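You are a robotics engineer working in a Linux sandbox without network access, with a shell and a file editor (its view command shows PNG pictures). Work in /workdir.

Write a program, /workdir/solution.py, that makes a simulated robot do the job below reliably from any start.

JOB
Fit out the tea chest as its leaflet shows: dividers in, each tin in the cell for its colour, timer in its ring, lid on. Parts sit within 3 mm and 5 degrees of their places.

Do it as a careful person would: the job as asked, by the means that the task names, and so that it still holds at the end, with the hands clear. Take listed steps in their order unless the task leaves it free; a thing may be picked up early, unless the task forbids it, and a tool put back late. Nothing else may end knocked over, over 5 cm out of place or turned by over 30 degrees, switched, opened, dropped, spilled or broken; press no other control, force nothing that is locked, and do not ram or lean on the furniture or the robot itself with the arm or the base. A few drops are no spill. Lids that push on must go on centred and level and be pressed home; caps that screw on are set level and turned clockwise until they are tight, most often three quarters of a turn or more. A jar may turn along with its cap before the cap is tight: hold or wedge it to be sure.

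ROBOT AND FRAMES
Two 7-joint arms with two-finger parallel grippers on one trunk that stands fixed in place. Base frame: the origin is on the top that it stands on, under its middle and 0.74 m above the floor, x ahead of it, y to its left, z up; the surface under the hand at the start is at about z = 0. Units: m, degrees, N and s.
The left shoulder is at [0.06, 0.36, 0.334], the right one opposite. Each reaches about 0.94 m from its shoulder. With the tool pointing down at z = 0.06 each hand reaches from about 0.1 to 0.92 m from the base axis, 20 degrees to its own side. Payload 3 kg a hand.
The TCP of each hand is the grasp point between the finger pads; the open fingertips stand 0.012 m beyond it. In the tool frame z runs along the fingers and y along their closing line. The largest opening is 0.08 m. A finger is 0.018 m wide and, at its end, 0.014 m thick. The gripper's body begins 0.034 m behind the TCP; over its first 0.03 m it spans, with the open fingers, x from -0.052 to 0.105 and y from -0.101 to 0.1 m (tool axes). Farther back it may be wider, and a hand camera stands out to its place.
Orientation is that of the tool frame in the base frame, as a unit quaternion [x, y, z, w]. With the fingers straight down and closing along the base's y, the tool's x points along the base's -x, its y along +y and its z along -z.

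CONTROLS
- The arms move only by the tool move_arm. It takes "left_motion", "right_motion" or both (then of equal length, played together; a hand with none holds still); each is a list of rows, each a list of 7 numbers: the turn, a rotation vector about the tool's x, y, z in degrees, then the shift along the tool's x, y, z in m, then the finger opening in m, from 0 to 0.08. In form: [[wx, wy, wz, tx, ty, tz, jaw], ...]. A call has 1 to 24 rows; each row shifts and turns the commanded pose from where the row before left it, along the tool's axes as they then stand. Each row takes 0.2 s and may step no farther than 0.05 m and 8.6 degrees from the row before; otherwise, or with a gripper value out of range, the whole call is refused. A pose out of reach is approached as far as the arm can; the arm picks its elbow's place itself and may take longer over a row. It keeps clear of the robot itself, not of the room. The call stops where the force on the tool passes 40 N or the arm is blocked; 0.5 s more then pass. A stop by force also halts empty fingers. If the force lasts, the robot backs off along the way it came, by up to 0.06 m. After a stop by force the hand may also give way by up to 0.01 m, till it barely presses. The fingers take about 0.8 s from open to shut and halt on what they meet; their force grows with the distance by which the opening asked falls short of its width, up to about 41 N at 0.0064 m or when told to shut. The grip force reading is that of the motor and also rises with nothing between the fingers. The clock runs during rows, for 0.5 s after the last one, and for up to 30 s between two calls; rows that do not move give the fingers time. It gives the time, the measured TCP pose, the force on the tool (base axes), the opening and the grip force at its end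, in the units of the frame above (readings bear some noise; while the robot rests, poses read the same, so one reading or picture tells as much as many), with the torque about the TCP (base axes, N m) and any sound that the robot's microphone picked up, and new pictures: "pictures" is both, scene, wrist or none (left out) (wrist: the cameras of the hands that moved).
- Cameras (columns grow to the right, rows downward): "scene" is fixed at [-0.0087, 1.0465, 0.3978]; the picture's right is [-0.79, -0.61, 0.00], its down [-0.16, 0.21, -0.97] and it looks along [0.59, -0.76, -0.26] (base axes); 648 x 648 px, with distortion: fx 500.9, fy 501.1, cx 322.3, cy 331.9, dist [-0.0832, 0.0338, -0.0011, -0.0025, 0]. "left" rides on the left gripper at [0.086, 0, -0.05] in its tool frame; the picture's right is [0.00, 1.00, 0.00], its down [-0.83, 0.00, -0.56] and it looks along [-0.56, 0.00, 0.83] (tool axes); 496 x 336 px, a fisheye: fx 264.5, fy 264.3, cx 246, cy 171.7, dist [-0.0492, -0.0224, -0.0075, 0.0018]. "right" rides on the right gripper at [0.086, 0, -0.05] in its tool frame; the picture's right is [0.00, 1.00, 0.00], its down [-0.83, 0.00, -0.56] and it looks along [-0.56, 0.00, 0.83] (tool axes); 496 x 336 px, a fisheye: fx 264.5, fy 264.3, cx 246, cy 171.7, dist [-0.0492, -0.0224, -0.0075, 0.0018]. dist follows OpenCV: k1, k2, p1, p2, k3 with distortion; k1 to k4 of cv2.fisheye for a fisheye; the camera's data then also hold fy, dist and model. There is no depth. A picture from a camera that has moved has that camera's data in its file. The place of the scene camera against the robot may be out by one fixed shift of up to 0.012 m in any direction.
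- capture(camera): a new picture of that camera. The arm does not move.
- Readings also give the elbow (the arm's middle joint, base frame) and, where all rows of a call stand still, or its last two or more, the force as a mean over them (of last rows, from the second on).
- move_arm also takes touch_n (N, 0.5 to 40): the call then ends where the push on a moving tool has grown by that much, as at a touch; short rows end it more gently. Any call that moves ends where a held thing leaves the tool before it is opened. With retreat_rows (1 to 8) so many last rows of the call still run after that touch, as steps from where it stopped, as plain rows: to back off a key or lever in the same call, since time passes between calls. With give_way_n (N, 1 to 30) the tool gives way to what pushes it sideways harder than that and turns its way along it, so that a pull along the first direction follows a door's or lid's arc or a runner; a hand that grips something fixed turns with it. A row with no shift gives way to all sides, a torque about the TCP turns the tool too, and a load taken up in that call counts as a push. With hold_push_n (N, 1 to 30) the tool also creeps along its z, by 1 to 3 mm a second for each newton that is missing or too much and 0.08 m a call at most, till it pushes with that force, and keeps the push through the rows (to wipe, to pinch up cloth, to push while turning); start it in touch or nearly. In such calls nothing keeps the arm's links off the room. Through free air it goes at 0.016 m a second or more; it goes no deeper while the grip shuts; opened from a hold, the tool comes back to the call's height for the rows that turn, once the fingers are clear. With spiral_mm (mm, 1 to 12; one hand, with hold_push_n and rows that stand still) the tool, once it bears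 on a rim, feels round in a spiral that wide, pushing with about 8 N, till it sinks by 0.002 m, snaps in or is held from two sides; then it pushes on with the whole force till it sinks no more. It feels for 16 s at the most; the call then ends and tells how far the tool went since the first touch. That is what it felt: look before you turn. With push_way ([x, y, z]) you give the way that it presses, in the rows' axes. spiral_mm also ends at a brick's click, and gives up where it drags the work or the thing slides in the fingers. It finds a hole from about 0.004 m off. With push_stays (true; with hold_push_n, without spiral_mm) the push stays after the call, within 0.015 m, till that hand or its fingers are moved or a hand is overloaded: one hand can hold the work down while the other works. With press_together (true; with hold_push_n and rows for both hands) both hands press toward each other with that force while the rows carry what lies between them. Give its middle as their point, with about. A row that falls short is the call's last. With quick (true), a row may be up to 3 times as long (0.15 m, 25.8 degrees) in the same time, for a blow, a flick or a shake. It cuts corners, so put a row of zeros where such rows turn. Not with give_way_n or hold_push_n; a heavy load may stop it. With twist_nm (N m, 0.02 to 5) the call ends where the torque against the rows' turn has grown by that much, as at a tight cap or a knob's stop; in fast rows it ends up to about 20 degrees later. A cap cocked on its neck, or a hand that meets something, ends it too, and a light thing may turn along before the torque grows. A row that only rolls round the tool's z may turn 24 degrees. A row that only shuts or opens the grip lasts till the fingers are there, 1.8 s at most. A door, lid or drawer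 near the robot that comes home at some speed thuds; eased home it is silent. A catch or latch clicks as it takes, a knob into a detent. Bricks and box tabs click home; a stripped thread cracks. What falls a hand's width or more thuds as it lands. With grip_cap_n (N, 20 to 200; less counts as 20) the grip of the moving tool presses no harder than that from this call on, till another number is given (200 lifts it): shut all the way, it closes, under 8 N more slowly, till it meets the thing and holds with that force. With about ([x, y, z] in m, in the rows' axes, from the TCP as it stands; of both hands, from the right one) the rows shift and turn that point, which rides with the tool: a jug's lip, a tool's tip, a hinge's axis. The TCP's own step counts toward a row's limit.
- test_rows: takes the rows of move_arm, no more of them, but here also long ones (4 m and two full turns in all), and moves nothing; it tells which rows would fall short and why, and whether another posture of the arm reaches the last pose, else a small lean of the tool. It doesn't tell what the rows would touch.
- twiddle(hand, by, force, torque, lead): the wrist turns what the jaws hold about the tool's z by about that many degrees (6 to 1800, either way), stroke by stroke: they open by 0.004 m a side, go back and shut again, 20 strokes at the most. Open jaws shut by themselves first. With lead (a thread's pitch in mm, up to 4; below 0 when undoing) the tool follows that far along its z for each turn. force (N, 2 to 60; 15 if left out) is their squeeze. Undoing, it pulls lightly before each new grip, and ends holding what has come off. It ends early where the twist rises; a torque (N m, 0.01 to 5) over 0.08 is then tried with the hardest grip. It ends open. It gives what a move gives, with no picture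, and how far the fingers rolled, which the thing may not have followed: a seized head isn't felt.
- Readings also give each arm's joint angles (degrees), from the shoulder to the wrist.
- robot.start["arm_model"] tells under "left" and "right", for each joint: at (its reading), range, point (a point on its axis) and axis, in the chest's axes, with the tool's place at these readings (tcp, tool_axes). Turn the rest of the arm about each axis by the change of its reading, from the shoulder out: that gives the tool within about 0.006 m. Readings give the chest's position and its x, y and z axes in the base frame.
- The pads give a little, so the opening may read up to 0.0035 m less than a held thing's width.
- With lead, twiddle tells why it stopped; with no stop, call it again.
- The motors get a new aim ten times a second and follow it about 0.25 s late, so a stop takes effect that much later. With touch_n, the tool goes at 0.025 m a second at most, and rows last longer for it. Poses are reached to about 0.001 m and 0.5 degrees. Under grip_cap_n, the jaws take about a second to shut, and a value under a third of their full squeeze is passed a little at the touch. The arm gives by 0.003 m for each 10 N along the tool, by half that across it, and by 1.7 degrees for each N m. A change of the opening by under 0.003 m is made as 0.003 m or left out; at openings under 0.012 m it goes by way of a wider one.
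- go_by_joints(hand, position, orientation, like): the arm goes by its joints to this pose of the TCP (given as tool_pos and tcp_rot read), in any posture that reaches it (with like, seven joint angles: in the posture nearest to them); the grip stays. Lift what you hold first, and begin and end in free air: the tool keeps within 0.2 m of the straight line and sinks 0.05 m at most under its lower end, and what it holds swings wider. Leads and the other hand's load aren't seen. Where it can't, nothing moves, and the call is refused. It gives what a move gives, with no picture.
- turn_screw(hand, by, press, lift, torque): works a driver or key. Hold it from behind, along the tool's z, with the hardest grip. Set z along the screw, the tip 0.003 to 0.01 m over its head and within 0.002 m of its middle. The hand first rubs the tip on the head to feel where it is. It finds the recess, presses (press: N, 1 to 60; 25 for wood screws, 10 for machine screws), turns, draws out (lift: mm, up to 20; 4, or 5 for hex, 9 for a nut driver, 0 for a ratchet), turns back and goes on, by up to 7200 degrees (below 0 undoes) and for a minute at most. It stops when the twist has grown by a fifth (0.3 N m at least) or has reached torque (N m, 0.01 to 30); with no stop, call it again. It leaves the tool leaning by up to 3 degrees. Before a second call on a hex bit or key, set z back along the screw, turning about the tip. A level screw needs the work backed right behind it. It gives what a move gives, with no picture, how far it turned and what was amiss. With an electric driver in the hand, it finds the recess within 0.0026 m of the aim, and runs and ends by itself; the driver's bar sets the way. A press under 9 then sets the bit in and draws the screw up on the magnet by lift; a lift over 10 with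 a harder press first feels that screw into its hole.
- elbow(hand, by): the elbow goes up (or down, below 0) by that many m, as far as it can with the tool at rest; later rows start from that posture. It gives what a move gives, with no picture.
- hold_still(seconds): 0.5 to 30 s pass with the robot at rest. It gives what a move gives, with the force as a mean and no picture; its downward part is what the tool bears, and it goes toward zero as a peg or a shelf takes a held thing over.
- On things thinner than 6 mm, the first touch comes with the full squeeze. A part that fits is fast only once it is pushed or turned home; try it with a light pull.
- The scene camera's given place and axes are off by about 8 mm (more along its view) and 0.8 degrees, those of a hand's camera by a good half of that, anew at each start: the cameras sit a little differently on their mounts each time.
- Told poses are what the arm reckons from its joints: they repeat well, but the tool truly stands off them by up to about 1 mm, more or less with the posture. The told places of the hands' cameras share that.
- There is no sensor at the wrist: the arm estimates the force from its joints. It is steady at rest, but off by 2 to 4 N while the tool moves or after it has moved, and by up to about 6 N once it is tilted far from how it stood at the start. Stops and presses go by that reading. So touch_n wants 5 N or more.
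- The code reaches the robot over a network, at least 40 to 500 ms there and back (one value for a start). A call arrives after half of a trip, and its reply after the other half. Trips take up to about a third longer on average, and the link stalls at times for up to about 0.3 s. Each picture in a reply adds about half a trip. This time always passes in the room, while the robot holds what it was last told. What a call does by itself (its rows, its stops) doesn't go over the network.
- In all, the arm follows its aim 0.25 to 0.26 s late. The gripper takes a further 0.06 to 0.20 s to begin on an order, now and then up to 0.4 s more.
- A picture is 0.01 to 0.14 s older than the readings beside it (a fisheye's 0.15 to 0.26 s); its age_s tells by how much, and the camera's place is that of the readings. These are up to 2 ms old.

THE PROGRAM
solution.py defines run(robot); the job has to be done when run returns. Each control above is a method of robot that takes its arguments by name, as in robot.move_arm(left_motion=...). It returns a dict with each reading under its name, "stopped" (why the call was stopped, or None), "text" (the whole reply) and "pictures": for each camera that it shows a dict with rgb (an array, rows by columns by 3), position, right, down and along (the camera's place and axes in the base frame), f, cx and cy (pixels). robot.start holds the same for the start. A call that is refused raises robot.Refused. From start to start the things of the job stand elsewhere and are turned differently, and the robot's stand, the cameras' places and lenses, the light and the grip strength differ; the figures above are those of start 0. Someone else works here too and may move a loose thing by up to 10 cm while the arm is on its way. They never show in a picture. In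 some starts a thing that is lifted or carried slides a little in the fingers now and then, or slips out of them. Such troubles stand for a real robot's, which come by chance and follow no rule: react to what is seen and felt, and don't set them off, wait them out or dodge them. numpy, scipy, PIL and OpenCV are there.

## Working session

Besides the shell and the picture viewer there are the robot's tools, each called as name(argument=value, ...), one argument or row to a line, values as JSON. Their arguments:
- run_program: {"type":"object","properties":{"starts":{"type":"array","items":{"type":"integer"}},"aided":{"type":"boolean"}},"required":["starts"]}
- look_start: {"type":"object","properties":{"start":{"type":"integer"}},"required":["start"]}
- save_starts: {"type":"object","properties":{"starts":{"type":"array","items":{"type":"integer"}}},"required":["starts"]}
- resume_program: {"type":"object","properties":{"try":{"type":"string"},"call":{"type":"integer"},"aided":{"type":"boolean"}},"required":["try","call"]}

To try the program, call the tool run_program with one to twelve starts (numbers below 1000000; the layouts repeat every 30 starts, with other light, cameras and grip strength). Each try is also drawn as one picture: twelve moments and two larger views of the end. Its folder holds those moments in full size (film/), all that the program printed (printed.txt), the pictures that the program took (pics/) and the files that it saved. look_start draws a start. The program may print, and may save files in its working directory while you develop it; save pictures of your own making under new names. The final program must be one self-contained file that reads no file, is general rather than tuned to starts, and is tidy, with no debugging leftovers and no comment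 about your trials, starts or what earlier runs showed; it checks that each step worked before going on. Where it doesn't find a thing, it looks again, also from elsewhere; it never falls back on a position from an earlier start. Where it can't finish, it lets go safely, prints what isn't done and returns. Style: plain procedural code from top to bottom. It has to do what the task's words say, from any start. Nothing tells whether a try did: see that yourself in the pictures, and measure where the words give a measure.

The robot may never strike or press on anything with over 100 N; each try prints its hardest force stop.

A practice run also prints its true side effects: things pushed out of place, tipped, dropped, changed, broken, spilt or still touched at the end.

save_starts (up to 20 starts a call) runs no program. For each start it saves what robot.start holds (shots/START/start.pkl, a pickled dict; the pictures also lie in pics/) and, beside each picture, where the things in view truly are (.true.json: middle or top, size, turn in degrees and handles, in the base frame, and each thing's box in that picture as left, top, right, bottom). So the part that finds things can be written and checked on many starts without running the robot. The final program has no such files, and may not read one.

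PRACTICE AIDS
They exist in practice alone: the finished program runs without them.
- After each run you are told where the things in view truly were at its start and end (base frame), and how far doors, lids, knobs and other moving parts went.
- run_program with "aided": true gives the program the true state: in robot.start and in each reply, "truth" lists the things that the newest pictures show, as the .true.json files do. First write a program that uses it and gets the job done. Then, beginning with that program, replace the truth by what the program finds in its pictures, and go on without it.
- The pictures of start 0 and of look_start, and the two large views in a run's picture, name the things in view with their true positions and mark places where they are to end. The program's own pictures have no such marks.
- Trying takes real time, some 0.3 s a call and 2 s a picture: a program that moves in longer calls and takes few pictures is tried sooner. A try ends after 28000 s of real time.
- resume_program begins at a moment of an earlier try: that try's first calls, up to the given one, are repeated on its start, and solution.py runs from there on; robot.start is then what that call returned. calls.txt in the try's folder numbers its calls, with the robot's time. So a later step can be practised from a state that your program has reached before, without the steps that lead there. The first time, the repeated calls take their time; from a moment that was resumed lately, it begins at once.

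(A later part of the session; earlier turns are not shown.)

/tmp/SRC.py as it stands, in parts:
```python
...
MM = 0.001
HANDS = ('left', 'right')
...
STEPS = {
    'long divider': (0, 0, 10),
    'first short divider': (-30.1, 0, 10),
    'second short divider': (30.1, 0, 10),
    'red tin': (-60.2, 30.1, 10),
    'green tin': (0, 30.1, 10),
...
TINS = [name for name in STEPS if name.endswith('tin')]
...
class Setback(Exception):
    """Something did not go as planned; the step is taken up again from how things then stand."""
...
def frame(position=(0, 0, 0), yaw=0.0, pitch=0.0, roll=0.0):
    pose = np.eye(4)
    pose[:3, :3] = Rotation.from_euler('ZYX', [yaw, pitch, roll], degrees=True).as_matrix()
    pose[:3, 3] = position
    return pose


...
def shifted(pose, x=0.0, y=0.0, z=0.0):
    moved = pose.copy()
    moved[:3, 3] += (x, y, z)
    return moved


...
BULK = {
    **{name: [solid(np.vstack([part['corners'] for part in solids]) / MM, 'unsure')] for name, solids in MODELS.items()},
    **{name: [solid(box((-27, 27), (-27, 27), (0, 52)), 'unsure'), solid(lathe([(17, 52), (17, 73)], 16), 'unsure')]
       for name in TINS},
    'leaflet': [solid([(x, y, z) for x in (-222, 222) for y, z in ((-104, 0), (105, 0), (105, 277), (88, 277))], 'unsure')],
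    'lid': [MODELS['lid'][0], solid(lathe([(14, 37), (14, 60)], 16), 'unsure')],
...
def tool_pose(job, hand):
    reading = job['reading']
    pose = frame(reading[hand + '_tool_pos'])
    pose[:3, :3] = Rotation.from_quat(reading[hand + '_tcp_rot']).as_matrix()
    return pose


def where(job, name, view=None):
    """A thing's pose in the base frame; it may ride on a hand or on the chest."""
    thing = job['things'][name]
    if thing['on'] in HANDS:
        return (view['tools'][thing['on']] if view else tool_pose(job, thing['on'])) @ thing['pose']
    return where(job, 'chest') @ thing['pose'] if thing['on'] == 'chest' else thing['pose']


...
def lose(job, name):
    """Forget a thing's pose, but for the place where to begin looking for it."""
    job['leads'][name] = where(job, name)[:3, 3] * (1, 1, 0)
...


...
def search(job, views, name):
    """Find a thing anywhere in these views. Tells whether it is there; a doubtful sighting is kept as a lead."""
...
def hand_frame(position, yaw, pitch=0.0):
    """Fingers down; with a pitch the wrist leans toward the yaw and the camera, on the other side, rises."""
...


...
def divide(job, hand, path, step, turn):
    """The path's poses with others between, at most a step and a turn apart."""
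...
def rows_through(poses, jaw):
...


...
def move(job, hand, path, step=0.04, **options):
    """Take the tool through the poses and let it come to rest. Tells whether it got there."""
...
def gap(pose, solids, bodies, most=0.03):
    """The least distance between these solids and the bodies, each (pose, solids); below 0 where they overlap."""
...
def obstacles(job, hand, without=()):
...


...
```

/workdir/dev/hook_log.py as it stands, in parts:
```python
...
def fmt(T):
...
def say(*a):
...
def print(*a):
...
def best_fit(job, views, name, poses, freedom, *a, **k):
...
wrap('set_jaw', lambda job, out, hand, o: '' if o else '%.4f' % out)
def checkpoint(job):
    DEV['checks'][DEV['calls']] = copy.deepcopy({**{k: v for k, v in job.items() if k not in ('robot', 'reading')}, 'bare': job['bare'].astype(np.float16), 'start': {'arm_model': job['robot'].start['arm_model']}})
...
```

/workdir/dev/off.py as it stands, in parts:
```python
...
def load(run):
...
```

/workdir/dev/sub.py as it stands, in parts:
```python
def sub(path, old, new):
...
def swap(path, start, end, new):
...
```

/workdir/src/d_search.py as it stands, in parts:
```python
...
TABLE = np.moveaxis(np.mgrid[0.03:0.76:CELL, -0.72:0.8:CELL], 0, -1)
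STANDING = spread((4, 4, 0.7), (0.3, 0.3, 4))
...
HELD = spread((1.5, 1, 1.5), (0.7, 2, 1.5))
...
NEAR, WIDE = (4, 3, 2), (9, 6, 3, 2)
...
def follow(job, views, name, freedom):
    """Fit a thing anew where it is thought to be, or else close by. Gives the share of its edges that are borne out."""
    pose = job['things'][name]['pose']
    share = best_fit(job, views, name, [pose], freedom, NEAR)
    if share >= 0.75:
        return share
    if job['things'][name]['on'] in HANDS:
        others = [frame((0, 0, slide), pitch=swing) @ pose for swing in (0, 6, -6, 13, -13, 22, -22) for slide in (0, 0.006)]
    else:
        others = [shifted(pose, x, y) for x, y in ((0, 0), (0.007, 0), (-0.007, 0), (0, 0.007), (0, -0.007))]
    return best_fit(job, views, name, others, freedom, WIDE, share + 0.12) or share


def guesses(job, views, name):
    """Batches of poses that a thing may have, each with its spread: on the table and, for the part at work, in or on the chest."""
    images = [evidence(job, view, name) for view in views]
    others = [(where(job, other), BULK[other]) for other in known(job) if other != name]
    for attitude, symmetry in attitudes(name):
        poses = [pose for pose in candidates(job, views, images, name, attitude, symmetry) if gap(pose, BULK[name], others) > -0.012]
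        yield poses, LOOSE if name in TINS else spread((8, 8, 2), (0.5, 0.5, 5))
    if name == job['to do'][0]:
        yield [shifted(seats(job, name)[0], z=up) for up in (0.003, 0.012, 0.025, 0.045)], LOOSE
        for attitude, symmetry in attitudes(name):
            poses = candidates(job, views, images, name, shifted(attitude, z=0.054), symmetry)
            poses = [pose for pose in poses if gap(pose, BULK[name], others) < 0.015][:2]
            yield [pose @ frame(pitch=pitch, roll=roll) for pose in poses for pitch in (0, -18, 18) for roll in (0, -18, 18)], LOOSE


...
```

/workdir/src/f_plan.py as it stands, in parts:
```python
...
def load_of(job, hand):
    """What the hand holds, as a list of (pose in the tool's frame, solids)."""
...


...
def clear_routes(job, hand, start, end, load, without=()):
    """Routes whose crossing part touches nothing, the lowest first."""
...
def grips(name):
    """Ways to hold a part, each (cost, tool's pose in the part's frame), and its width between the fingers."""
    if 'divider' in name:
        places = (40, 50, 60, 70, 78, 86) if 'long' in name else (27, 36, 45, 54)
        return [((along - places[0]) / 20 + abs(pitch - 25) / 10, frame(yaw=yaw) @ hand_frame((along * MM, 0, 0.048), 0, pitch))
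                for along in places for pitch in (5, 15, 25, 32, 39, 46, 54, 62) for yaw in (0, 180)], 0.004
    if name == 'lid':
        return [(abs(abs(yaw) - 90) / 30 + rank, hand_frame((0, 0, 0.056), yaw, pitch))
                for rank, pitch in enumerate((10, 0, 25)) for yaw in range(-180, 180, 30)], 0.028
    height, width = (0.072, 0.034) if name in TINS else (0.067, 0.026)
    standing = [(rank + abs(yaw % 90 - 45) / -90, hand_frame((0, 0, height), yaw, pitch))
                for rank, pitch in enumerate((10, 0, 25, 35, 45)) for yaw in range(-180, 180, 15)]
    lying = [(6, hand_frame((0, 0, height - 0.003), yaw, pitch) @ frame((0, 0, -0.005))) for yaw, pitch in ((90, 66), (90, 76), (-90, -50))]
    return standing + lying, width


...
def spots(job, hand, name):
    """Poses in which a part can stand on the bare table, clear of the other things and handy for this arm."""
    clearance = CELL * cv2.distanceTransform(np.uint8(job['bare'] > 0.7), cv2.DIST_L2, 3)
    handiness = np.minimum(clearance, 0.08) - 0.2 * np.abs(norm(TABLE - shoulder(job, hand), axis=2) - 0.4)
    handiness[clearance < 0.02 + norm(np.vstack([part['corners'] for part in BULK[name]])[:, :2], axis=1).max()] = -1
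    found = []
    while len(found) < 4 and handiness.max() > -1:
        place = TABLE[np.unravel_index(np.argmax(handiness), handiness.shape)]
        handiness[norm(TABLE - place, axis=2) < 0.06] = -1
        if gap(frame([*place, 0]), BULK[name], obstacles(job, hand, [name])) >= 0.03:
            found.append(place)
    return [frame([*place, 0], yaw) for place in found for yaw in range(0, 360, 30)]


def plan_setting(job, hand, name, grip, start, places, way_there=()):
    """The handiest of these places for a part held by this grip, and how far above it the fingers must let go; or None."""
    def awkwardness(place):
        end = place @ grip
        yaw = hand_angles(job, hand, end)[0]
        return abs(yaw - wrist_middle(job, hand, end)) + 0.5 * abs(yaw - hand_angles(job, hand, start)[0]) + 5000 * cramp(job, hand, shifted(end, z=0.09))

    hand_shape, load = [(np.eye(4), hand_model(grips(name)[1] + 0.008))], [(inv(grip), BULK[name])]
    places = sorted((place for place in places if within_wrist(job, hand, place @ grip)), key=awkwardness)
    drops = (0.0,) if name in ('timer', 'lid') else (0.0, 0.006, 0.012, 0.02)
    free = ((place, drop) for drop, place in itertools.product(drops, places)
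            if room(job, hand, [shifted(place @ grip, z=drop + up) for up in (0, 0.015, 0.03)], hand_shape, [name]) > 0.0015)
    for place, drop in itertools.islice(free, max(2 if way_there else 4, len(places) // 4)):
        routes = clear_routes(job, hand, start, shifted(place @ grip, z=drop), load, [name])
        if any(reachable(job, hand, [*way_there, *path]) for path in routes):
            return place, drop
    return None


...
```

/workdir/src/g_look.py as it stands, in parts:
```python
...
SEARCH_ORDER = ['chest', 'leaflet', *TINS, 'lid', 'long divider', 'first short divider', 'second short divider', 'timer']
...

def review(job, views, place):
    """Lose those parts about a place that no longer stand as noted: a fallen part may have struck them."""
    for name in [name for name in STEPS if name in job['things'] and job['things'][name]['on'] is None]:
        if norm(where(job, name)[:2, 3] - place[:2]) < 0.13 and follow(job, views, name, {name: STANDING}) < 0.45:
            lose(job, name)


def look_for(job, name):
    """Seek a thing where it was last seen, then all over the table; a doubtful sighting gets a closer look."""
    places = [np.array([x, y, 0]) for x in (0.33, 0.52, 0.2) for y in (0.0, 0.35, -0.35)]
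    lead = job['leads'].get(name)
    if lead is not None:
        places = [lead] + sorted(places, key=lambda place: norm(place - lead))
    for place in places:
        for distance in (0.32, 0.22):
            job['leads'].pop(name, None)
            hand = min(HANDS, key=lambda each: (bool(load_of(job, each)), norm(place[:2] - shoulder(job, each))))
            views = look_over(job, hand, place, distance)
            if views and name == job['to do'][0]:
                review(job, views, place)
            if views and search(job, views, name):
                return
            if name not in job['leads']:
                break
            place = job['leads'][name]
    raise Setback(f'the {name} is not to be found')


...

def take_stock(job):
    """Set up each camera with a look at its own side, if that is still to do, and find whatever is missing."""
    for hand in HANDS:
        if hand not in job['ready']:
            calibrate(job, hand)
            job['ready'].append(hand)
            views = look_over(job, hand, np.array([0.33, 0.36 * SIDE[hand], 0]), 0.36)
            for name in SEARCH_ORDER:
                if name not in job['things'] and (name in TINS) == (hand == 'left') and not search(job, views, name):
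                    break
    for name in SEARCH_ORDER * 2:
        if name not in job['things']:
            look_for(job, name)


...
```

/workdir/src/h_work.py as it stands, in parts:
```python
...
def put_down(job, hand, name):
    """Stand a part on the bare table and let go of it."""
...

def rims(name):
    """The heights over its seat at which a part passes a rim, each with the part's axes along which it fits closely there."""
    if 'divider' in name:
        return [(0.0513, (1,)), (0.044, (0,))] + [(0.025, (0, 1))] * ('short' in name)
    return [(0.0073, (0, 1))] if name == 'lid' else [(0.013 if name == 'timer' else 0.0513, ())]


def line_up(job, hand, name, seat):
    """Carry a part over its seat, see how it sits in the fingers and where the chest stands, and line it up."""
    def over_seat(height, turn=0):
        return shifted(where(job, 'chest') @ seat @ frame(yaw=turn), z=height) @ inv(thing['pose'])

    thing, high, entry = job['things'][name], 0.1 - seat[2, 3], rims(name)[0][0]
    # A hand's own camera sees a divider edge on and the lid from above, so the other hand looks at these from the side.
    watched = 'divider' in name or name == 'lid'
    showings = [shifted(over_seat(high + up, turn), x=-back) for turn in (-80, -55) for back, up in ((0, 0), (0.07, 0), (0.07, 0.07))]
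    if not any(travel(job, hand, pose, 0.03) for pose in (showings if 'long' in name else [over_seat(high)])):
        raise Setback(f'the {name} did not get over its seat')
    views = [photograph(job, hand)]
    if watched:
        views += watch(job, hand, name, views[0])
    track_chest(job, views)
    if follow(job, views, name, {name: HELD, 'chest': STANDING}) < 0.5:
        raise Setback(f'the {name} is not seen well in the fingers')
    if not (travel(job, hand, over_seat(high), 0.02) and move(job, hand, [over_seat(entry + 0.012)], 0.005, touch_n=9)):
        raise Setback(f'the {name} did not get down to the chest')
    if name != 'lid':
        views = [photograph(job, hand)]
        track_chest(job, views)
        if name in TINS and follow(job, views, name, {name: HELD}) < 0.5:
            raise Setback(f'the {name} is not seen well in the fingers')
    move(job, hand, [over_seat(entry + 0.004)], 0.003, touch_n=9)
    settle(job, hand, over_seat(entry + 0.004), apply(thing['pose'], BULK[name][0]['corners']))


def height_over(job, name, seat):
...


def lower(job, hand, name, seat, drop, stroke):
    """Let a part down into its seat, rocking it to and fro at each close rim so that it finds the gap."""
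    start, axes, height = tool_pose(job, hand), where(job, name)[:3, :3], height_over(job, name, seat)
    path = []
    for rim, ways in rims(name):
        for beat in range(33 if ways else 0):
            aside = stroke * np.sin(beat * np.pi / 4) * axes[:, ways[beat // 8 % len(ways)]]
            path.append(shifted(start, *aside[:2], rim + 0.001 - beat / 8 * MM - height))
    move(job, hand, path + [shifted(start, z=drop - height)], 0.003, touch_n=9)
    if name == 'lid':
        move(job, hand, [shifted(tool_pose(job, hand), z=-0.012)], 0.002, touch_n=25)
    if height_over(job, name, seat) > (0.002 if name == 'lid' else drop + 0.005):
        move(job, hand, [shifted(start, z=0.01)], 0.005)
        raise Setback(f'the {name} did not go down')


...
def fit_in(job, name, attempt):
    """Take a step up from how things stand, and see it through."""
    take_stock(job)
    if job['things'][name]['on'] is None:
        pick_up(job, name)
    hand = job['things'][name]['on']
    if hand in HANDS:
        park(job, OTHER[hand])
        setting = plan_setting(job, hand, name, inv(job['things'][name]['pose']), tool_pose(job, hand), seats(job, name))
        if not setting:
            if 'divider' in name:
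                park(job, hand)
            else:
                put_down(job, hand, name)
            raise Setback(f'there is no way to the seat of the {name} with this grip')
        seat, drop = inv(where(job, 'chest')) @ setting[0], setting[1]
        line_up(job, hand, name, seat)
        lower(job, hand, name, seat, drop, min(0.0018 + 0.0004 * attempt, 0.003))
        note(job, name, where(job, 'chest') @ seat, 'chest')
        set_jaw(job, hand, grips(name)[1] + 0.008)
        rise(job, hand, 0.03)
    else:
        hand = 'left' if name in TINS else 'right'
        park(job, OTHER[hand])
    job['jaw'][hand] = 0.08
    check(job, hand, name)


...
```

View /workdir/v/o.png

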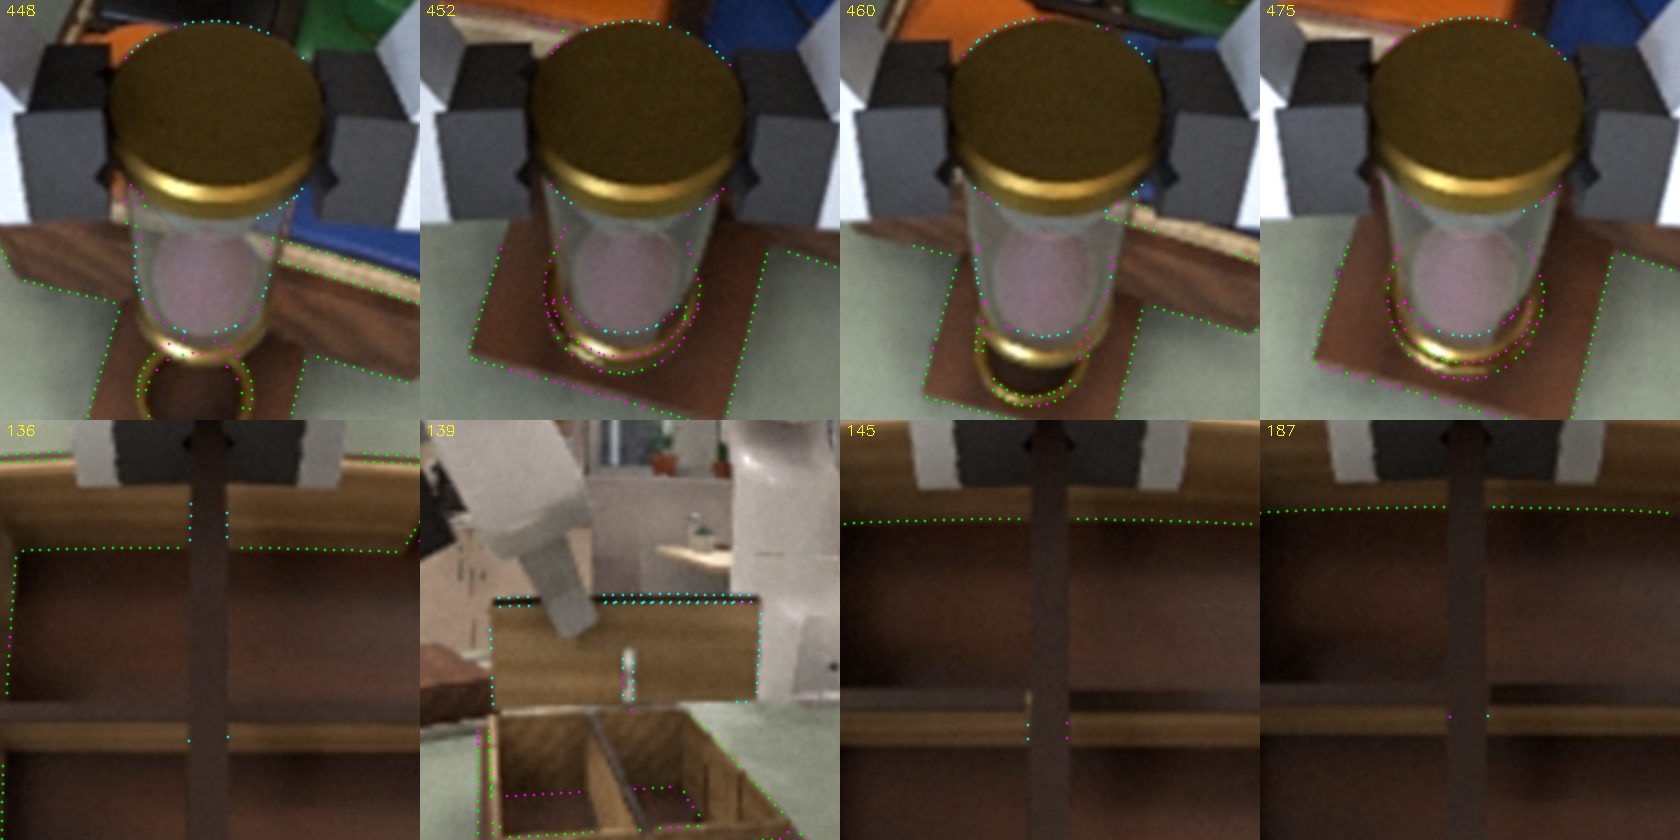

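```bash
cd /workdir && python - <<'E'
import glob,re
for f in sorted(glob.glob('runs/01[358]_start*/trace.txt')):
    L=open(f).read().split('\n'); fresh=False
    for l in L:
        if 'set_jaw' in l: fresh=True
        if '- lower' in l or '> ' in l: fresh=False
        m=re.search(r'(fit|REFIT) \[.*\] (.*) (0\.\d+) d\((.*) \| (.*)\)',l)
        if m and fresh and m[2]!='chest':
            d=[float(x) for x in m[4].split()]; a=[float(x) for x in m[5].split()]
            if max(map(abs,d))>2.5 or max(map(abs,a[1:]))>2 or float(m[3])<0.6: print(f[5:16],l[:100])
E
grep -h "timer 0\.[0-9]* d" runs/01[358]_start*/trace.txt | awk '{print $5}' | tr '\n' ' '; python - <<'E'
import pickle
log=pickle.load(open('/workdir/runs/018_start63/log.pkl','rb'))
for e in log:
    if e[0]=='call' and e[1] in (149,150,171,172,189,190,216,217,218,237,238,239,283,284,285,286,311,312,313,314): print(e[1],e[4],e[6],e[7])
E
```

```text
015_start31 493  fit [488, 491] lid 0.54 d(-1.5 0.5 -3.4 | -0.3 0.7 -0.0)
015_start32 346  fit [346] green tin 0.59 d(-0.3 -0.0 -0.3 | -0.2 0.0 -0.0)
015_start33 424  fit [424] yellow tin 0.95 d(1.9 0.0 -2.9 | 2.7 0.3 -1.2)
015_start34 141  fit [136, 139] first short divider 0.85 d(1.3 0.2 -1.3 | -0.0 -2.4 0.1)
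015_start34 388  fit [388] timer 0.53 d(0.8 0.2 0.5 | -0.1 -0.6 -0.1)
015_start35 422  REFIT [417, 420] lid 0.76 d(0.1 2.6 -0.2 | 0.2 0.0 0.0)
015_start36 224  fit [224] red tin 0.94 d(0.5 0.4 1.0 | 0.7 -2.9 0.8)
015_start37 222  fit [222] red tin 0.96 d(1.1 4.7 0.3 | 0.2 -0.3 5.8)
015_start39 132  fit [127, 130] first short divider 0.81 d(2.6 0.1 -1.4 | 0.0 -0.4 -0.5)
015_start39 395  fit [395] timer 0.58 d(0.6 0.4 -0.3 | 0.0 -0.5 0.0)
018_start51 448  fit [448] timer 0.48 d(1.1 -0.8 -0.8 | -0.6 -0.2 -0.7)
018_start51 448  REFIT [448] timer 0.70 d(6.1 1.1 -0.5 | 0.0 -5.6 0.0)
0.84 0.83 0.67 0.99 0.93 0.85 0.88 0.98 0.90 0.91 0.93 0.73 0.81 0.89 0.53 0.91 0.94 0.87 0.82 0.82 0.68 0.87 0.85 0.75 0.88 0.89 0.58 151] 0.81 0.81 0.48 0.70 0.61 0.66 0.69 0.69 0.60 0.67 0.68 0.65 0.67 0.64 0.93 0.96 0.92 0.79 149 [0.3237, 0.0548, 0.1062] [0.4, -1.7, -0.7] [-0.14, 0.0, -0.2]
150 [0.3249, 0.0541, 0.1015] [3.7, 1.1, 2.8] [0.02, 0.1, 0.07]
171 [0.325, 0.0548, 0.1022] [-0.1, 1.1, 1.3] [-0.27, -0.05, -0.08]
172 [0.3228, 0.0546, 0.0848] [0.4, 1.1, 1.1] [-0.11, 0.09, 0.1]
189 [0.3243, 0.0565, 0.1073] [-2.4, -4.7, 2.6] [0.05, -0.11, -0.1]
190 [0.324, 0.0545, 0.1014] [-0.5, -1.0, 1.2] [0.09, 0.27, -0.23]
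216 [0.3237, 0.0547, 0.1013] [-6.0, 0.7, 3.2] [0.14, 0.08, -0.13]
217 [0.3236, 0.0549, 0.0823] [-2.1, -1.0, 2.7] [0.09, 0.18, -0.06]
218 [0.324, 0.0547, 0.0794] [-0.8, 0.0, 0.3] [-0.01, 0.15, 0.15]
237 [0.3244, 0.056, 0.1074] [0.1, -1.3, 1.6] [0.09, -0.01, -0.24]
238 [0.3247, 0.0543, 0.1018] [-5.2, -0.2, 2.1] [-0.1, 0.28, -0.02]
239 [0.3241, 0.054, 0.0847] [-2.4, 0.8, 3.0] [0.09, 0.36, -0.1]
283 [0.3249, 0.0557, 0.1082] [-0.3, -1.2, 1.1] [0.01, -0.05, 0.01]
284 [0.3272, 0.0536, 0.1021] [-1.2, 1.2, 1.8] [0.04, -0.04, -0.08]
285 [0.3244, 0.0537, 0.0873] [-0.7, 3.6, 3.1] [0.19, 0.09, 0.06]
286 [0.3246, 0.0533, 0.0822] [-5.3, 1.6, 2.6] [-0.15, 0.38, -0.26]
311 [0.3246, 0.0554, 0.1088] [1.5, -2.6, 1.0] [-0.11, 0.22, -0.12]
312 [0.3246, 0.0534, 0.102] [-0.7, 0.6, 0.4] [0.06, 0.09, -0.19]
313 [0.3244, 0.0534, 0.0894] [-0.9, 0.9, 2.2] [0.05, -0.04, 0.15]
314 [0.3248, 0.0534, 0.0824] [-7.1, 1.3, 2.7] [-0.08, 0.02, -0.16]
```

```bash
cd /workdir/dev && python - <<'E'
from sub import *
swap('h_work.py','def rims','def line_up','''def rims(name):
    """The rims that a part passes: height over its seat, the part's axes along which it fits closely, and how far to rock it."""
    if 'divider' in name:
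        return [(0.0513, (1,), 0.0012), (0.044, (0,), 0.0018)] + [(0.025, (0, 1), 0.0012)] * ('short' in name)
    return [(0.0513, (), 0.0)] if name in TINS else [(0.013 if name == 'timer' else 0.0073, (0, 1), 0.0018)]


''')
swap('h_work.py','def lower','def check','''def lower(job, hand, name, seat, drop, attempt):
    """Let a part down into its seat, rocking it to and fro at each close rim so that it finds the gap."""
    start, axes = tool_pose(job, hand), where(job, name)[:3, :3]
    seated, stages = shifted(start, z=-height_over(job, name, seat)), []
    for rim, ways, stroke in rims(name):
        if ways:
            stroke *= 1 + 0.25 * (attempt % 4)
            rocking = [shifted(seated, *stroke * np.sin(beat * np.pi / 4) * axes[:2, ways[beat // 8 % len(ways)]], rim + (1 - beat / 8) * MM)
                       for beat in range(33)]
            stages += [(rocking[:1], 9), (rocking[1:], 25)]
    for path, force in stages + [([shifted(seated, z=drop)], 9)]:
        if not move(job, hand, path, 0.003, touch_n=force):
            break
    if name == 'lid':
        move(job, hand, [shifted(tool_pose(job, hand), z=-0.012)], 0.002, touch_n=25)
    if height_over(job, name, seat) > (0.002 if name == 'lid' else drop + 0.005):
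        move(job, hand, [shifted(start, z=0.01)], 0.005)
        raise Setback(f'the {name} did not go down')


''')
sub('h_work.py',"min(0.0018 + 0.0004 * attempt, 0.003)","attempt")
sub('h_work.py',"{name: HELD, 'chest': STANDING}) < 0.5","{name: HELD, 'chest': STANDING}) < 0.4")
sub('h_work.py',"{name: HELD}) < 0.5","{name: HELD}) < 0.4")
sub('h_work.py',"""    take_stock(job)
    if job['things'][name]['on'] is None:
""","""    take_stock(job)
    if job['things'][name]['on'] in HANDS and attempt % 3 == 2 and 'divider' not in name:
        put_down(job, job['things'][name]['on'], name)
    if job['things'][name]['on'] is None:
""")
swap('d_search.py',"    if job['things'][name]['on'] in HANDS:\n        others","def guesses",'''    if job['things'][name]['on'] in HANDS:
        others = [frame((0, 0, slide), pitch=swing) @ pose for swing in (0, 6, -6, 13, -13, 22, -22) for slide in (0, 0.006)]
        return best_fit(job, views, name, others, freedom, WIDE, max(0.73, share + 0.12)) or share
    others = [shifted(pose, x, y) for x, y in ((0, 0), (0.007, 0), (-0.007, 0), (0, 0.007), (0, -0.007))]
    return best_fit(job, views, name, others, freedom, WIDE, share + 0.12) or share


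''')
sub('f_plan.py',"""        return [((along - places[0]) / 20 + abs(pitch - 25) / 10, frame(yaw=yaw) @ hand_frame((along * MM, 0, 0.048), 0, pitch))
                for along in places for pitch in (5, 15, 25, 32, 39, 46, 54, 62) for yaw in (0, 180)], 0.004
""","""        return [((along - places[0]) / 20 + abs(pitch - 25) / 10 + (up - 48), frame(yaw=yaw) @ hand_frame((along * MM, 0, up * MM), 0, pitch))
                for up in (48, 56) for along in places for pitch in (5, 15, 25, 32, 39, 46, 54, 62) for yaw in (0, 180)], 0.004
""")
swap('f_plan.py',"    handiness[clearance <","def plan_setting",'''    handiness[clearance < 0.055] = -1
    bodies, found = obstacles(job, hand, [name]), []
    while len(found) < 40 and handiness.max() > -1:
        place = TABLE[np.unravel_index(np.argmax(handiness), handiness.shape)]
        handiness[norm(TABLE - place, axis=2) < 0.06] = -1
        found += [pose for pose in (frame([*place, 0], yaw) for yaw in range(0, 360, 30)) if gap(pose, BULK[name], bodies) > 0.02]
    return found


''')
swap('g_look.py','def review','def look_for','''def review(job, views, place):
    """Find anew those parts about a place that no longer stand as noted."""
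    near = [name for name in SEARCH_ORDER[2:] if name in job['things'] and job['things'][name]['on'] is None
            and norm(where(job, name)[:2, 3] - place[:2]) < 0.15]
    strays = [name for name in near if follow(job, views, name, {name: STANDING}) < 0.5]
    for name in strays:
        lose(job, name)
    for name in strays:
        search(job, views, name)


''')
E
cat > h_sab.py <<'E'
SAB = {'done': set(), 'names': NAMES}
_line_up_sab = line_up
def line_up(job, hand, name, seat):
    if name in SAB['names'] and name not in SAB['done']:
        SAB['done'].add(name)
        rng = np.random.default_rng(int(abs(job['robot'].start['left_tool_pos'][1]) * 1e4) + list(STEPS).index(name))
        end = shifted(where(job, 'chest') @ seat, z=0.1 - seat[2, 3]) @ inv(job['things'][name]['pose'])
        path = next(clear_routes(job, hand, tool_pose(job, hand), end, load_of(job, hand)))
        poses = divide(job, hand, [tool_pose(job, hand), path[0], *path[:-1], path[-2], end, end, end], 0.03, 7.5)
        k = int(rng.integers(2, len(poses) - 3))
        rows = rows_through(poses[:k + 1], 0.0) + rows_through(poses[k:k + 3], 0.06)
        if len(rows) > 24: job['robot'].move_arm(**{hand + '_motion': rows[:-24]})
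        job['reading'] = job['robot'].move_arm(**{hand + '_motion': rows[-24:]})
        say('SAB', name, k, len(poses), fmt(inv(where(job, 'chest')) @ where(job, name)))
        job['jaw'][hand] = 0.08; lose(job, name)
        raise Setback('dropped on purpose')
    return _line_up_sab(job, hand, name, seat)
E
cd .. && sed "s/NAMES/TINS + ['timer', 'lid']/" dev/h_sab.py > /tmp/h.py && dev/build.sh dev/hook_log.py /tmp/h.py
```

```text
1346 lines
```

run_program(
  starts=[42,63,40,41],
  aided=true,
)

```text
start 42: the program ran to its end; ended at 2305 s after 1067 calls; force stops 0; side effects: none; picture: runs/019_start42/film.png
truly, at the start (base frame, m): tea chest middle [0.341, 0.15, 0.031], turned -81.0 degrees; long divider middle [0.212, -0.203, 0.029], turned -78.0 degrees; short divider middle [0.253, -0.152, 0.029], turned 12.0 degrees; short divider middle [0.302, -0.142, 0.029], turned 12.0 degrees; red tea tin middle [0.426, 0.518, 0.041], turned -78.0 degrees; green tea tin middle [0.334, 0.498, 0.041], turned -78.0 degrees; blue tea tin middle [0.446, 0.424, 0.041], turned -78.0 degrees; yellow tea tin middle [0.209, 0.505, 0.045], turned -136.0 degrees; black tea tin middle [0.354, 0.405, 0.041], turned -78.0 degrees; orange tea tin middle [0.262, 0.385, 0.041], turned -78.0 degrees; sand timer middle [0.325, -0.299, 0.039], turned 19.0 degrees; tea chest lid middle [0.412, -0.152, 0.034], turned -78.0 degrees; tea chest leaflet middle [0.58, 0.135, 0.133], turned -90.0 degrees; parts tray middle [0.345, 0.465, 0.007], turned -78.0 degrees; filter hopper middle [0.93, 0.14, 0.313], turned 40.0 degrees; water filter jug middle [0.946, 0.154, 0.225], turned 40.0 degrees
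truly, at the end (base frame, m): tea chest middle [0.341, 0.149, 0.031], turned -81.0 degrees; long divider middle [0.337, 0.173, 0.035], turned -81.0 degrees; short divider middle [0.342, 0.144, 0.035], turned 99.0 degrees; short divider middle [0.333, 0.203, 0.035], turned 99.0 degrees; red tea tin middle [0.358, 0.237, 0.047], turned 10.0 degrees; green tea tin middle [0.367, 0.179, 0.047], turned -170.0 degrees; blue tea tin middle [0.376, 0.111, 0.075], turned -163.0 degrees; yellow tea tin middle [0.21, 0.508, 0.045], turned -136.0 degrees; black tea tin middle [0.348, 0.43, 0.041], turned -39.0 degrees; orange tea tin middle [0.262, 0.385, 0.041], turned -78.0 degrees; sand timer middle [0.325, -0.299, 0.039], turned 19.0 degrees; tea chest lid middle [0.413, -0.152, 0.034], turned -78.0 degrees
15 setbacks; ['Not done: blue tin, yellow tin, black tin, orange tin, timer, lid']

start 63: the program ran to its end; ended at 4574 s after 1945 calls; force stops 0; side effects: none; picture: runs/019_start63/film.png
truly, at the start (base frame, m): tea chest middle [0.295, 0.0, 0.031], turned -90.0 degrees; long divider middle [0.251, -0.408, 0.029], turned -71.0 degrees; short divider middle [0.285, -0.352, 0.029], turned 19.0 degrees; short divider middle [0.332, -0.336, 0.029], turned 19.0 degrees; red tea tin middle [0.427, 0.374, 0.041], turned -79.0 degrees; green tea tin middle [0.302, 0.398, 0.041], turned 126.0 degrees; blue tea tin middle [0.445, 0.279, 0.041], turned -79.0 degrees; yellow tea tin middle [0.212, 0.325, 0.041], turned -79.0 degrees; black tea tin middle [0.343, 0.225, 0.041], turned 118.0 degrees; orange tea tin middle [0.26, 0.232, 0.041], turned -2.0 degrees; sand timer middle [0.346, -0.458, 0.039], turned -71.0 degrees; tea chest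 lid middle [0.443, -0.332, 0.034], turned -71.0 degrees; tea chest leaflet middle [0.572, -0.025, 0.133], turned -83.0 degrees; parts tray middle [0.345, 0.323, 0.007], turned -79.0 degrees; filter hopper middle [0.93, -0.01, 0.313], turned 40.0 degrees; water filter jug middle [0.946, 0.004, 0.225], turned 40.0 degrees
truly, at the end (base frame, m): tea chest middle [0.295, 0.0, 0.031], turned -90.0 degrees; long divider middle [0.295, 0.024, 0.035], turned 90.0 degrees; short divider middle [0.295, -0.006, 0.035], turned 90.0 degrees; short divider middle [0.295, 0.054, 0.035], turned 90.0 degrees; red tea tin middle [0.325, 0.084, 0.047], turned 180.0 degrees; green tea tin middle [0.325, 0.025, 0.047], turned 90.0 degrees; blue tea tin middle [0.316, -0.035, 0.078], turned 180.0 degrees; yellow tea tin middle [0.212, 0.325, 0.041], turned -79.0 degrees; black tea tin middle [0.343, 0.225, 0.041], turned 117.0 degrees; orange tea tin middle [0.26, 0.232, 0.041], turned -2.0 degrees; sand timer middle [0.346, -0.458, 0.039], turned -71.0 degrees; tea chest lid middle [0.443, -0.332, 0.034], turned -71.0 degrees
12 setbacks; ['Not done: blue tin, yellow tin, black tin, orange tin, timer, lid']

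start 40: the program ran to its end; ended at 257 s after 230 calls; force stops 0; side effects: none; picture: runs/019_start40/film.png
truly, at the start (base frame, m): tea chest middle [0.316, 0.142, 0.031], turned -91.0 degrees; long divider middle [0.23, -0.239, 0.029], turned -73.0 degrees; short divider middle [0.265, -0.185, 0.029], turned 17.0 degrees; short divider middle [0.313, -0.17, 0.029], turned 17.0 degrees; red tea tin middle [0.379, 0.54, 0.041], turned -21.0 degrees; green tea tin middle [0.289, 0.503, 0.041], turned -156.0 degrees; blue tea tin middle [0.475, 0.441, 0.045], turned 155.0 degrees; yellow tea tin middle [0.207, 0.508, 0.045], turned -47.0 degrees; black tea tin middle [0.407, 0.424, 0.041], turned 105.0 degrees; orange tea tin middle [0.262, 0.385, 0.041], turned -78.0 degrees; sand timer middle [0.322, -0.293, 0.039], turned -73.0 degrees; tea chest lid middle [0.424, -0.169, 0.034], turned -73.0 degrees; tea chest leaflet middle [0.563, 0.133, 0.133], turned -85.0 degrees; parts tray middle [0.345, 0.465, 0.007], turned -78.0 degrees; filter hopper middle [0.93, 0.14, 0.313], turned 40.0 degrees; filter jug lid middle [0.93, 0.14, 0.393], turned 40.0 degrees
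truly, at the end (base frame, m): tea chest middle [0.316, 0.142, 0.031], turned -91.0 degrees; long divider middle [0.46, -0.38, 0.025], turned -120.0 degrees; short divider middle [0.265, -0.185, 0.029], turned 17.0 degrees; short divider middle [0.313, -0.17, 0.029], turned 17.0 degrees; red tea tin middle [0.379, 0.54, 0.041], turned -21.0 degrees; green tea tin middle [0.289, 0.503, 0.041], turned -156.0 degrees; blue tea tin middle [0.475, 0.441, 0.045], turned 155.0 degrees; yellow tea tin middle [0.207, 0.508, 0.045], turned -47.0 degrees; black tea tin middle [0.407, 0.424, 0.041], turned 105.0 degrees; orange tea tin middle [0.262, 0.385, 0.041], turned -78.0 degrees; sand timer middle [0.322, -0.293, 0.039], turned -73.0 degrees; tea chest lid middle [0.424, -0.169, 0.034], turned -73.0 degrees
10 setbacks; ['Not done: long divider, first short divider, second short divider, red tin, green tin, blue tin, yellow tin, black tin, orange tin, timer, lid']

start 41: the program ran to its end; ended at 804 s after 404 calls; force stops 0; side effects: none; picture: runs/019_start41/film.png
truly, at the start (base frame, m): tea chest middle [0.295, 0.15, 0.031], turned -90.0 degrees; long divider middle [0.218, -0.206, 0.029], turned -76.0 degrees; short divider middle [0.257, -0.153, 0.029], turned 14.0 degrees; short divider middle [0.305, -0.141, 0.029], turned 14.0 degrees; red tea tin middle [0.436, 0.557, 0.041], turned 28.0 degrees; green tea tin middle [0.304, 0.513, 0.041], turned -99.0 degrees; blue tea tin middle [0.445, 0.425, 0.041], turned -78.0 degrees; yellow tea tin middle [0.22, 0.45, 0.041], turned -97.0 degrees; black tea tin middle [0.371, 0.44, 0.041], turned 78.0 degrees; orange tea tin middle [0.261, 0.385, 0.041], turned -78.0 degrees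; sand timer middle [0.308, -0.264, 0.039], turned -76.0 degrees; tea chest lid middle [0.416, -0.146, 0.034], turned -76.0 degrees; tea chest leaflet middle [0.57, 0.149, 0.133], turned -88.0 degrees; parts tray middle [0.344, 0.466, 0.007], turned -78.0 degrees; filter hopper middle [0.93, 0.14, 0.313], turned 40.0 degrees; filter jug lid middle [0.93, 0.14, 0.393], turned 40.0 degrees
truly, at the end (base frame, m): tea chest middle [0.295, 0.148, 0.031], turned -90.0 degrees; long divider middle [0.294, 0.171, 0.035], turned -90.0 degrees; short divider middle [0.295, 0.141, 0.035], turned 90.0 degrees; short divider middle [0.295, 0.201, 0.035], turned 90.0 degrees; red tea tin middle [0.324, 0.232, 0.047], turned 0.0 degrees; green tea tin middle [0.429, 0.154, 0.027], turned -65.0 degrees; blue tea tin middle [0.445, 0.425, 0.041], turned -78.0 degrees; yellow tea tin middle [0.22, 0.45, 0.041], turned -97.0 degrees; black tea tin middle [0.371, 0.44, 0.041], turned 78.0 degrees; orange tea tin middle [0.261, 0.385, 0.041], turned -78.0 degrees; sand timer middle [0.308, -0.264, 0.039], turned -76.0 degrees; tea chest lid middle [0.416, -0.146, 0.034], turned -76.0 degrees
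14 setbacks; ['Not done: green tin, blue tin, yellow tin, black tin, orange tin, timer, lid']
```

```bash
cd /workdir; for s in 42 63 40 41; do echo == $s; grep -E "PRINT|SAB|put_down|search.* (red|green|blue|long)|plan_grasp|leant|blocked|REFUSED" runs/019_start$s/trace.txt | awk '$1>74' | grep -v "on purpose" | cut -c1-125 | awk '{k=$0; sub(/^ *[0-9]+ +/,"",k); if(k!=p) print; p=k}' | head -24; done
```

```text
== 42
 75  search [69, 72, 75] long divider 0.88 (211.9 -202.5 3.5 | 101.7 -0.0 0.2)
 79  plan_grasp right #20 cramp 0 s50 [102.  25.   0.] open 0.022
112  PRINT long divider: the long divider did not go down
176  plan_grasp right #4 cramp 0 s27 [102.  25.  -0.] open 0.022
228  plan_grasp right #4 cramp 0 s27 [102.  25.   0.] open 0.022
285  plan_grasp left #12 cramp 0 s0 [12. 10. -0.] open 0.052
295  SAB red tin 15 25 (-97.1 47.6 99.3 | 13.2 0.0 0.1)
304  search [298, 301, 304] red tin 0.74 (389.9 365.7 9.6 | 49.4 2.6 -4.3)
309  plan_grasp left #4 cramp 0 s0 [-71.   5.  -0.] open 0.052
312  PRINT red tin: the red tin is not where it was
321  search [315, 318, 321] red tin 0.83 (388.8 364.6 9.4 | 48.9 4.5 -5.1)
326  plan_grasp left #15 cramp 0 s0 [94. 17. -0.] open 0.052
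364  plan_grasp left #12 cramp 0 s0 [13. 11.  0.] open 0.052
374  SAB green tin 5 25 (-281.5 60.9 102.3 | 80.3 1.0 0.3)
383  search [377, 380, 383] green tin 0.93 (326.6 533.2 4.8 | 24.4 0.6 0.3)
387  plan_grasp left #13 cramp 0 s0 [40. 11.  0.] open 0.052
419  plan_grasp left #6 cramp 0 s0 [12. 11.  0.] open 0.052
429  SAB blue tin 17 25 (61.2 30.5 100.7 | 90.1 0.1 -0.2)
438  search [432, 435, 438] blue tin 0.32 NO
447  search [441, 444, 447] blue tin 0.37 NO
462  search [450, 462] blue tin 0.40 NO
471  search [465, 468, 471] blue tin 0.47 NO
480  search [474, 477, 480] blue tin 0.25 NO
489  search [483, 486, 489] blue tin 0.56 NO
== 63
 77  plan_grasp right #53 cramp 4 s70 [-71.  25.  -0.] open 0.022
121  plan_grasp right #5 cramp 3 s27 [-71.  25.   0.] open 0.022
164  plan_grasp right #7 cramp 23 s27 [-71.  32.   0.] open 0.022
213  plan_grasp left #12 cramp 0 s0 [11. 10.  0.] open 0.052
223  SAB red tin 15 25 (-102.0 44.2 103.1 | 14.2 -0.3 0.1)
232  search [226, 229, 232] red tin 0.69 (362.0 158.6 -0.8 | -2.2 1.8 1.0)
237  plan_grasp left #8 cramp 0 s0 [-62.  12.  -1.] open 0.052
269  plan_grasp left #60 cramp 0 s0 [36. 25. -0.] open 0.052
279  SAB green tin 12 31 (-222.1 47.7 101.4 | 76.5 0.3 0.5)
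288  search [282, 285, 288] green tin 0.96 (406.3 314.0 30.6 | -147.7 0.8 89.9)
295  plan_grasp left #120 cramp 53 s0 [-58. -24.   1.] open 0.052
332  plan_grasp left #12 cramp 0 s0 [11. 10.  0.] open 0.052
343  SAB blue tin 18 25 (60.0 29.7 100.3 | -0.1 0.2 -0.3)
356  search [350, 353, 356] blue tin 0.42 NO
365  search [359, 362, 365] blue tin 0.30 NO
378  search [372, 375, 378] blue tin 0.49 NO
392  search [386, 389, 392] blue tin 0.32 NO
405  search [399, 402, 405] blue tin 0.54 NO
419  search [413, 416, 419] blue tin 0.30 NO
439  search [427, 439] blue tin 0.60 (328.1 -32.9 20.7 | -90.6 -3.7 -3.6)
445  plan_grasp right #21 cramp 0 s0 [44. 15. -0.] open 0.052
451  PRINT blue tin: the blue tin is not where it was
460  search [454, 457, 460] blue tin 0.41 NO
469  search [463, 466, 469] blue tin 0.35 NO
== 40
 75  search [69, 72, 75] long divider 0.90 (229.9 -238.7 2.8 | 107.1 0.1 -0.1)
 87  plan_grasp right #54 cramp 0 s70 [107.  32.  -0.] open 0.022
111  PRINT long divider: there is no way to the seat of the long divider with this grip
226  put_down (459.9 -380.6 0.8 | 60.1 -0.0 -0.1)
230  PRINT Not done: long divider, first short divider, second short divider, red tin, green tin, blue tin, yellow tin, black
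== 41
 76  search [70, 73, 76] long divider 0.83 (219.0 -203.3 3.4 | 104.1 -0.0 -0.6)
 80  plan_grasp right #6 cramp 0 s40 [104.  32.  -1.] open 0.022
120  PRINT long divider: the long divider did not go down
160  plan_grasp right #4 cramp 0 s27 [104.  25.   0.] open 0.022
255  PRINT second short divider: the second short divider did not go down
300  plan_grasp left #12 cramp 0 s0 [27. 10. -0.] open 0.052
310  SAB red tin 19 23 (-61.0 28.8 101.2 | 90.0 0.3 -0.0)
319  search [313, 316, 319] red tin 0.86 (326.1 232.8 13.9 | -90.0 0.5 1.2)
325  plan_grasp left #18 cramp 0 s0 [0. 9. 0.] open 0.052
331  PRINT red tin: the red tin is not where it was
340  search [334, 337, 340] red tin 0.76 (324.9 232.9 12.9 | -89.9 -0.1 0.2)
345  plan_grasp left #17 cramp 0 s0 [-15.  10.  -0.] open 0.052
381  plan_grasp left #13 cramp 0 s0 [ 6. 10.  0.] open 0.052
391  SAB green tin 17 25 (0.1 30.0 99.5 | -0.1 0.3 -0.1)
400  search [394, 397, 400] green tin 0.72 (411.3 185.7 28.7 | 26.3 0.5 91.8)
404  PRINT green tin: there is no way to take hold of the green tin
404  PRINT Not done: green tin, blue tin, yellow tin, black tin, orange tin, timer, lid
```

```bash
cd /workdir && awk '$1>=76 && $1<=125' runs/019_start40/trace.txt | cut -c1-140; awk '$1>=76 && $1<=125' runs/019_start40/tests.txt | cut -c1-250 | sed 's/hand would fall short//; s/(1 is at the shoulder)//; s/another posture of the arm reaches the last pose/ANOTHER/'; python - <<'E'
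import pickle
log=pickle.load(open('runs/019_start40/log.pkl','rb'))
for e in log:
    if e[0]=='call' and 86<=e[1]<=125: print(e[1],e[2],e[4],e[9])
E
```

```text
 87  plan_grasp right #54 cramp 0 s70 [107.  32.  -0.] open 0.022
 91  fit [91] long divider 0.82 d(-2.0 0.1 0.1 | 0.1 -0.0 -0.0)
 93  fit [93] long divider 0.92 d(-0.1 0.1 -0.0 | -0.0 0.0 0.0)
 95  set_jaw 0.0038
111  PRINT long divider: there is no way to the seat of the long divider with this grip
111 > long divider 1 t=200 real 283
123  PRINT long divider: there is no way to the seat of the long divider with this grip
123 > long divider 2 t=200 real 300
76 right of 15: every row is in reach
78 right of 22: every row is in reach
79 right of 23: right : row 21 (row 21: the arm would meet the other arm; short by 0.023 m and 1.0 degrees; ANOTHER)
80 right of 22: right : row 21 (row 21: the arm would meet the other arm; short by 0.073 m and 0.0 degrees; ANOTHER)
81 right of 24: right : row 23 (row 23: the arm would meet the other arm; short by 0.061 m and 0.0 degrees; ANOTHER)
82 right of 23: right : row 21 (row 21: the arm would meet the other arm; short by 0.023 m and 1.0 degrees; ANOTHER)
83 right of 22: right : row 21 (row 21: the arm would meet the other arm; short by 0.07 m and 0.0 degrees; ANOTHER)
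84 right of 24: right : row 23 (row 23: the arm would meet the other arm; short by 0.057 m and 0.0 degrees; ANOTHER)
85 right of 23: every row is in reach
86 right of 23: right : row 21 (row 21: the arm would meet the other arm; short by 0.012 m and 0.0 degrees; ANOTHER)
87 right of 22: every row is in reach
88 right of 22: every row is in reach
97 right of 19: right : row 15 (row 15: the arm would meet the other arm; short by 0.021 m and 1.0 degrees; ANOTHER)
98 right of 22: right : row 19 (row 19: the arm would meet the other arm; short by 0.018 m and 0.0 degrees; ANOTHER)
99 right of 22: right : row 19 (row 19: the arm would meet the other arm; short by 0.01 m and 0.0 degrees; ANOTHER)
100 right of 19: right : row 15 (row 15: the arm would meet the other arm; short by 0.021 m and 1.0 degrees; ANOTHER)
101 right of 22: right : row 19 (row 19: the arm would meet the other arm; short by 0.023 m and 0.0 degrees; ANOTHER)
102 right of 21: right : row 19 (row 19: the arm would meet the other arm; short by 0.032 m and 0.0 degrees; ANOTHER)
103 right of 18: right : row 15 (row 15: the arm would meet the other arm; short by 0.021 m and 1.0 degrees; ANOTHER)
104 right of 22: right : row 19 (row 19: the arm would meet the other arm; short by 0.02 m and 0.0 degrees; ANOTHER)
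105 right of 21: right : row 19 (row 19: the arm would meet the other arm; short by 0.022 m and 0.0 degrees; ANOTHER)
106 right of 18: right : row 15 (row 15: the arm would meet the other arm; short by 0.021 m and 1.0 degrees; ANOTHER)
107 right of 22: right : row 19 (row 19: the arm would meet the other arm; short by 0.019 m and 0.0 degrees; ANOTHER)
108 right of 21: right : row 19 (row 19: the arm would meet the other arm; short by 0.02 m and 0.0 degrees; ANOTHER)
109 right of 22: every row is in reach
112 right of 21: right : row 18 (row 18: the arm would meet the other arm; short by 0.012 m and 1.0 degrees; ANOTHER)
113 right of 23: right : row 20 (row 20: the arm would meet the other arm; short by 0.008 m and 0.0 degrees; ANOTHER)
114 right of 24: right : row 22 (row 22: the arm would meet the other arm; short by 0.008 m and 0.0 degrees; ANOTHER)
115 right of 21: right : row 18 (row 18: the arm would meet the other arm; short by 0.012 m and 1.0 degrees; ANOTHER)
116 right of 22: right : row 20 (row 20: the arm would meet the other arm; short by 0.036 m and 0.0 degrees; ANOTHER)
117 right of 24: right : row 22 (row 22: the arm would meet the other arm; short by 0.034 m and 0.0 degrees; ANOTHER)
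118 right of 21: right : row 18 (row 18: the arm would meet the other arm; short by 0.012 m and 1.0 degrees; ANOTHER)
119 right of 22: right : row 20 (row 20: the arm would meet the other arm; short by 0.033 m and 0.0 degrees; ANOTHER)
120 right of 24: right : row 22 (row 22: the arm would meet the other arm; short by 0.012 m and 0.0 degrees; ANOTHER)
121 right of 21: right : row 18 (row 18: the arm would meet the other arm; short by 0.012 m and 1.0 degrees; ANOTHER)
122 right of 22: right : row 20 (row 20: the arm would meet the other arm; short by 0.031 m and 0.0 degrees; ANOTHER)
123 right of 24: right : row 22 (row 22: the arm would meet the other arm; short by 0.022 m and 0.0 degrees; ANOTHER)
124 right of 21: right : row 18 (row 18: the arm would meet the other arm; short by 0.012 m and 1.0 degrees; ANOTHER)
125 right of 23: right : row 20 (row 20: the arm would meet the other arm; short by 0.008 m and 0.0 degrees; ANOTHER)
89 right [0.2617, -0.1103, 0.1147] [-5.6, 2.2, 65.9, 154.6, -32.1, 52.8, -20.2]
90 right [0.2122, -0.1728, 0.1093] [8.2, -17.6, 61.5, 169.6, -7.9, 44.0, -34.8]
92 right [0.2103, -0.174, 0.0758] [-11.4, -3.5, 74.3, 168.0, -29.6, 40.7, -17.4]
94 right [0.2094, -0.1743, 0.0509] [1.0, 11.0, 55.5, 164.8, -50.8, 44.8, -1.6]
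95 right [0.2094, -0.1743, 0.0509] [1.0, 11.0, 55.5, 164.8, -50.8, 44.8, -1.7]
96 right [0.2091, -0.1732, 0.0757] [-0.4, -2.2, 62.8, 167.9, -31.9, 41.2, -15.9]
110 right [0.5114, -0.5261, 0.3386] [-29.3, -11.7, 8.6, 130.6, 2.2, 61.0, -21.9]
111 right [0.5113, -0.526, 0.3385] [-29.3, -11.7, 8.6, 130.6, 2.2, 61.0, -22.0]
```

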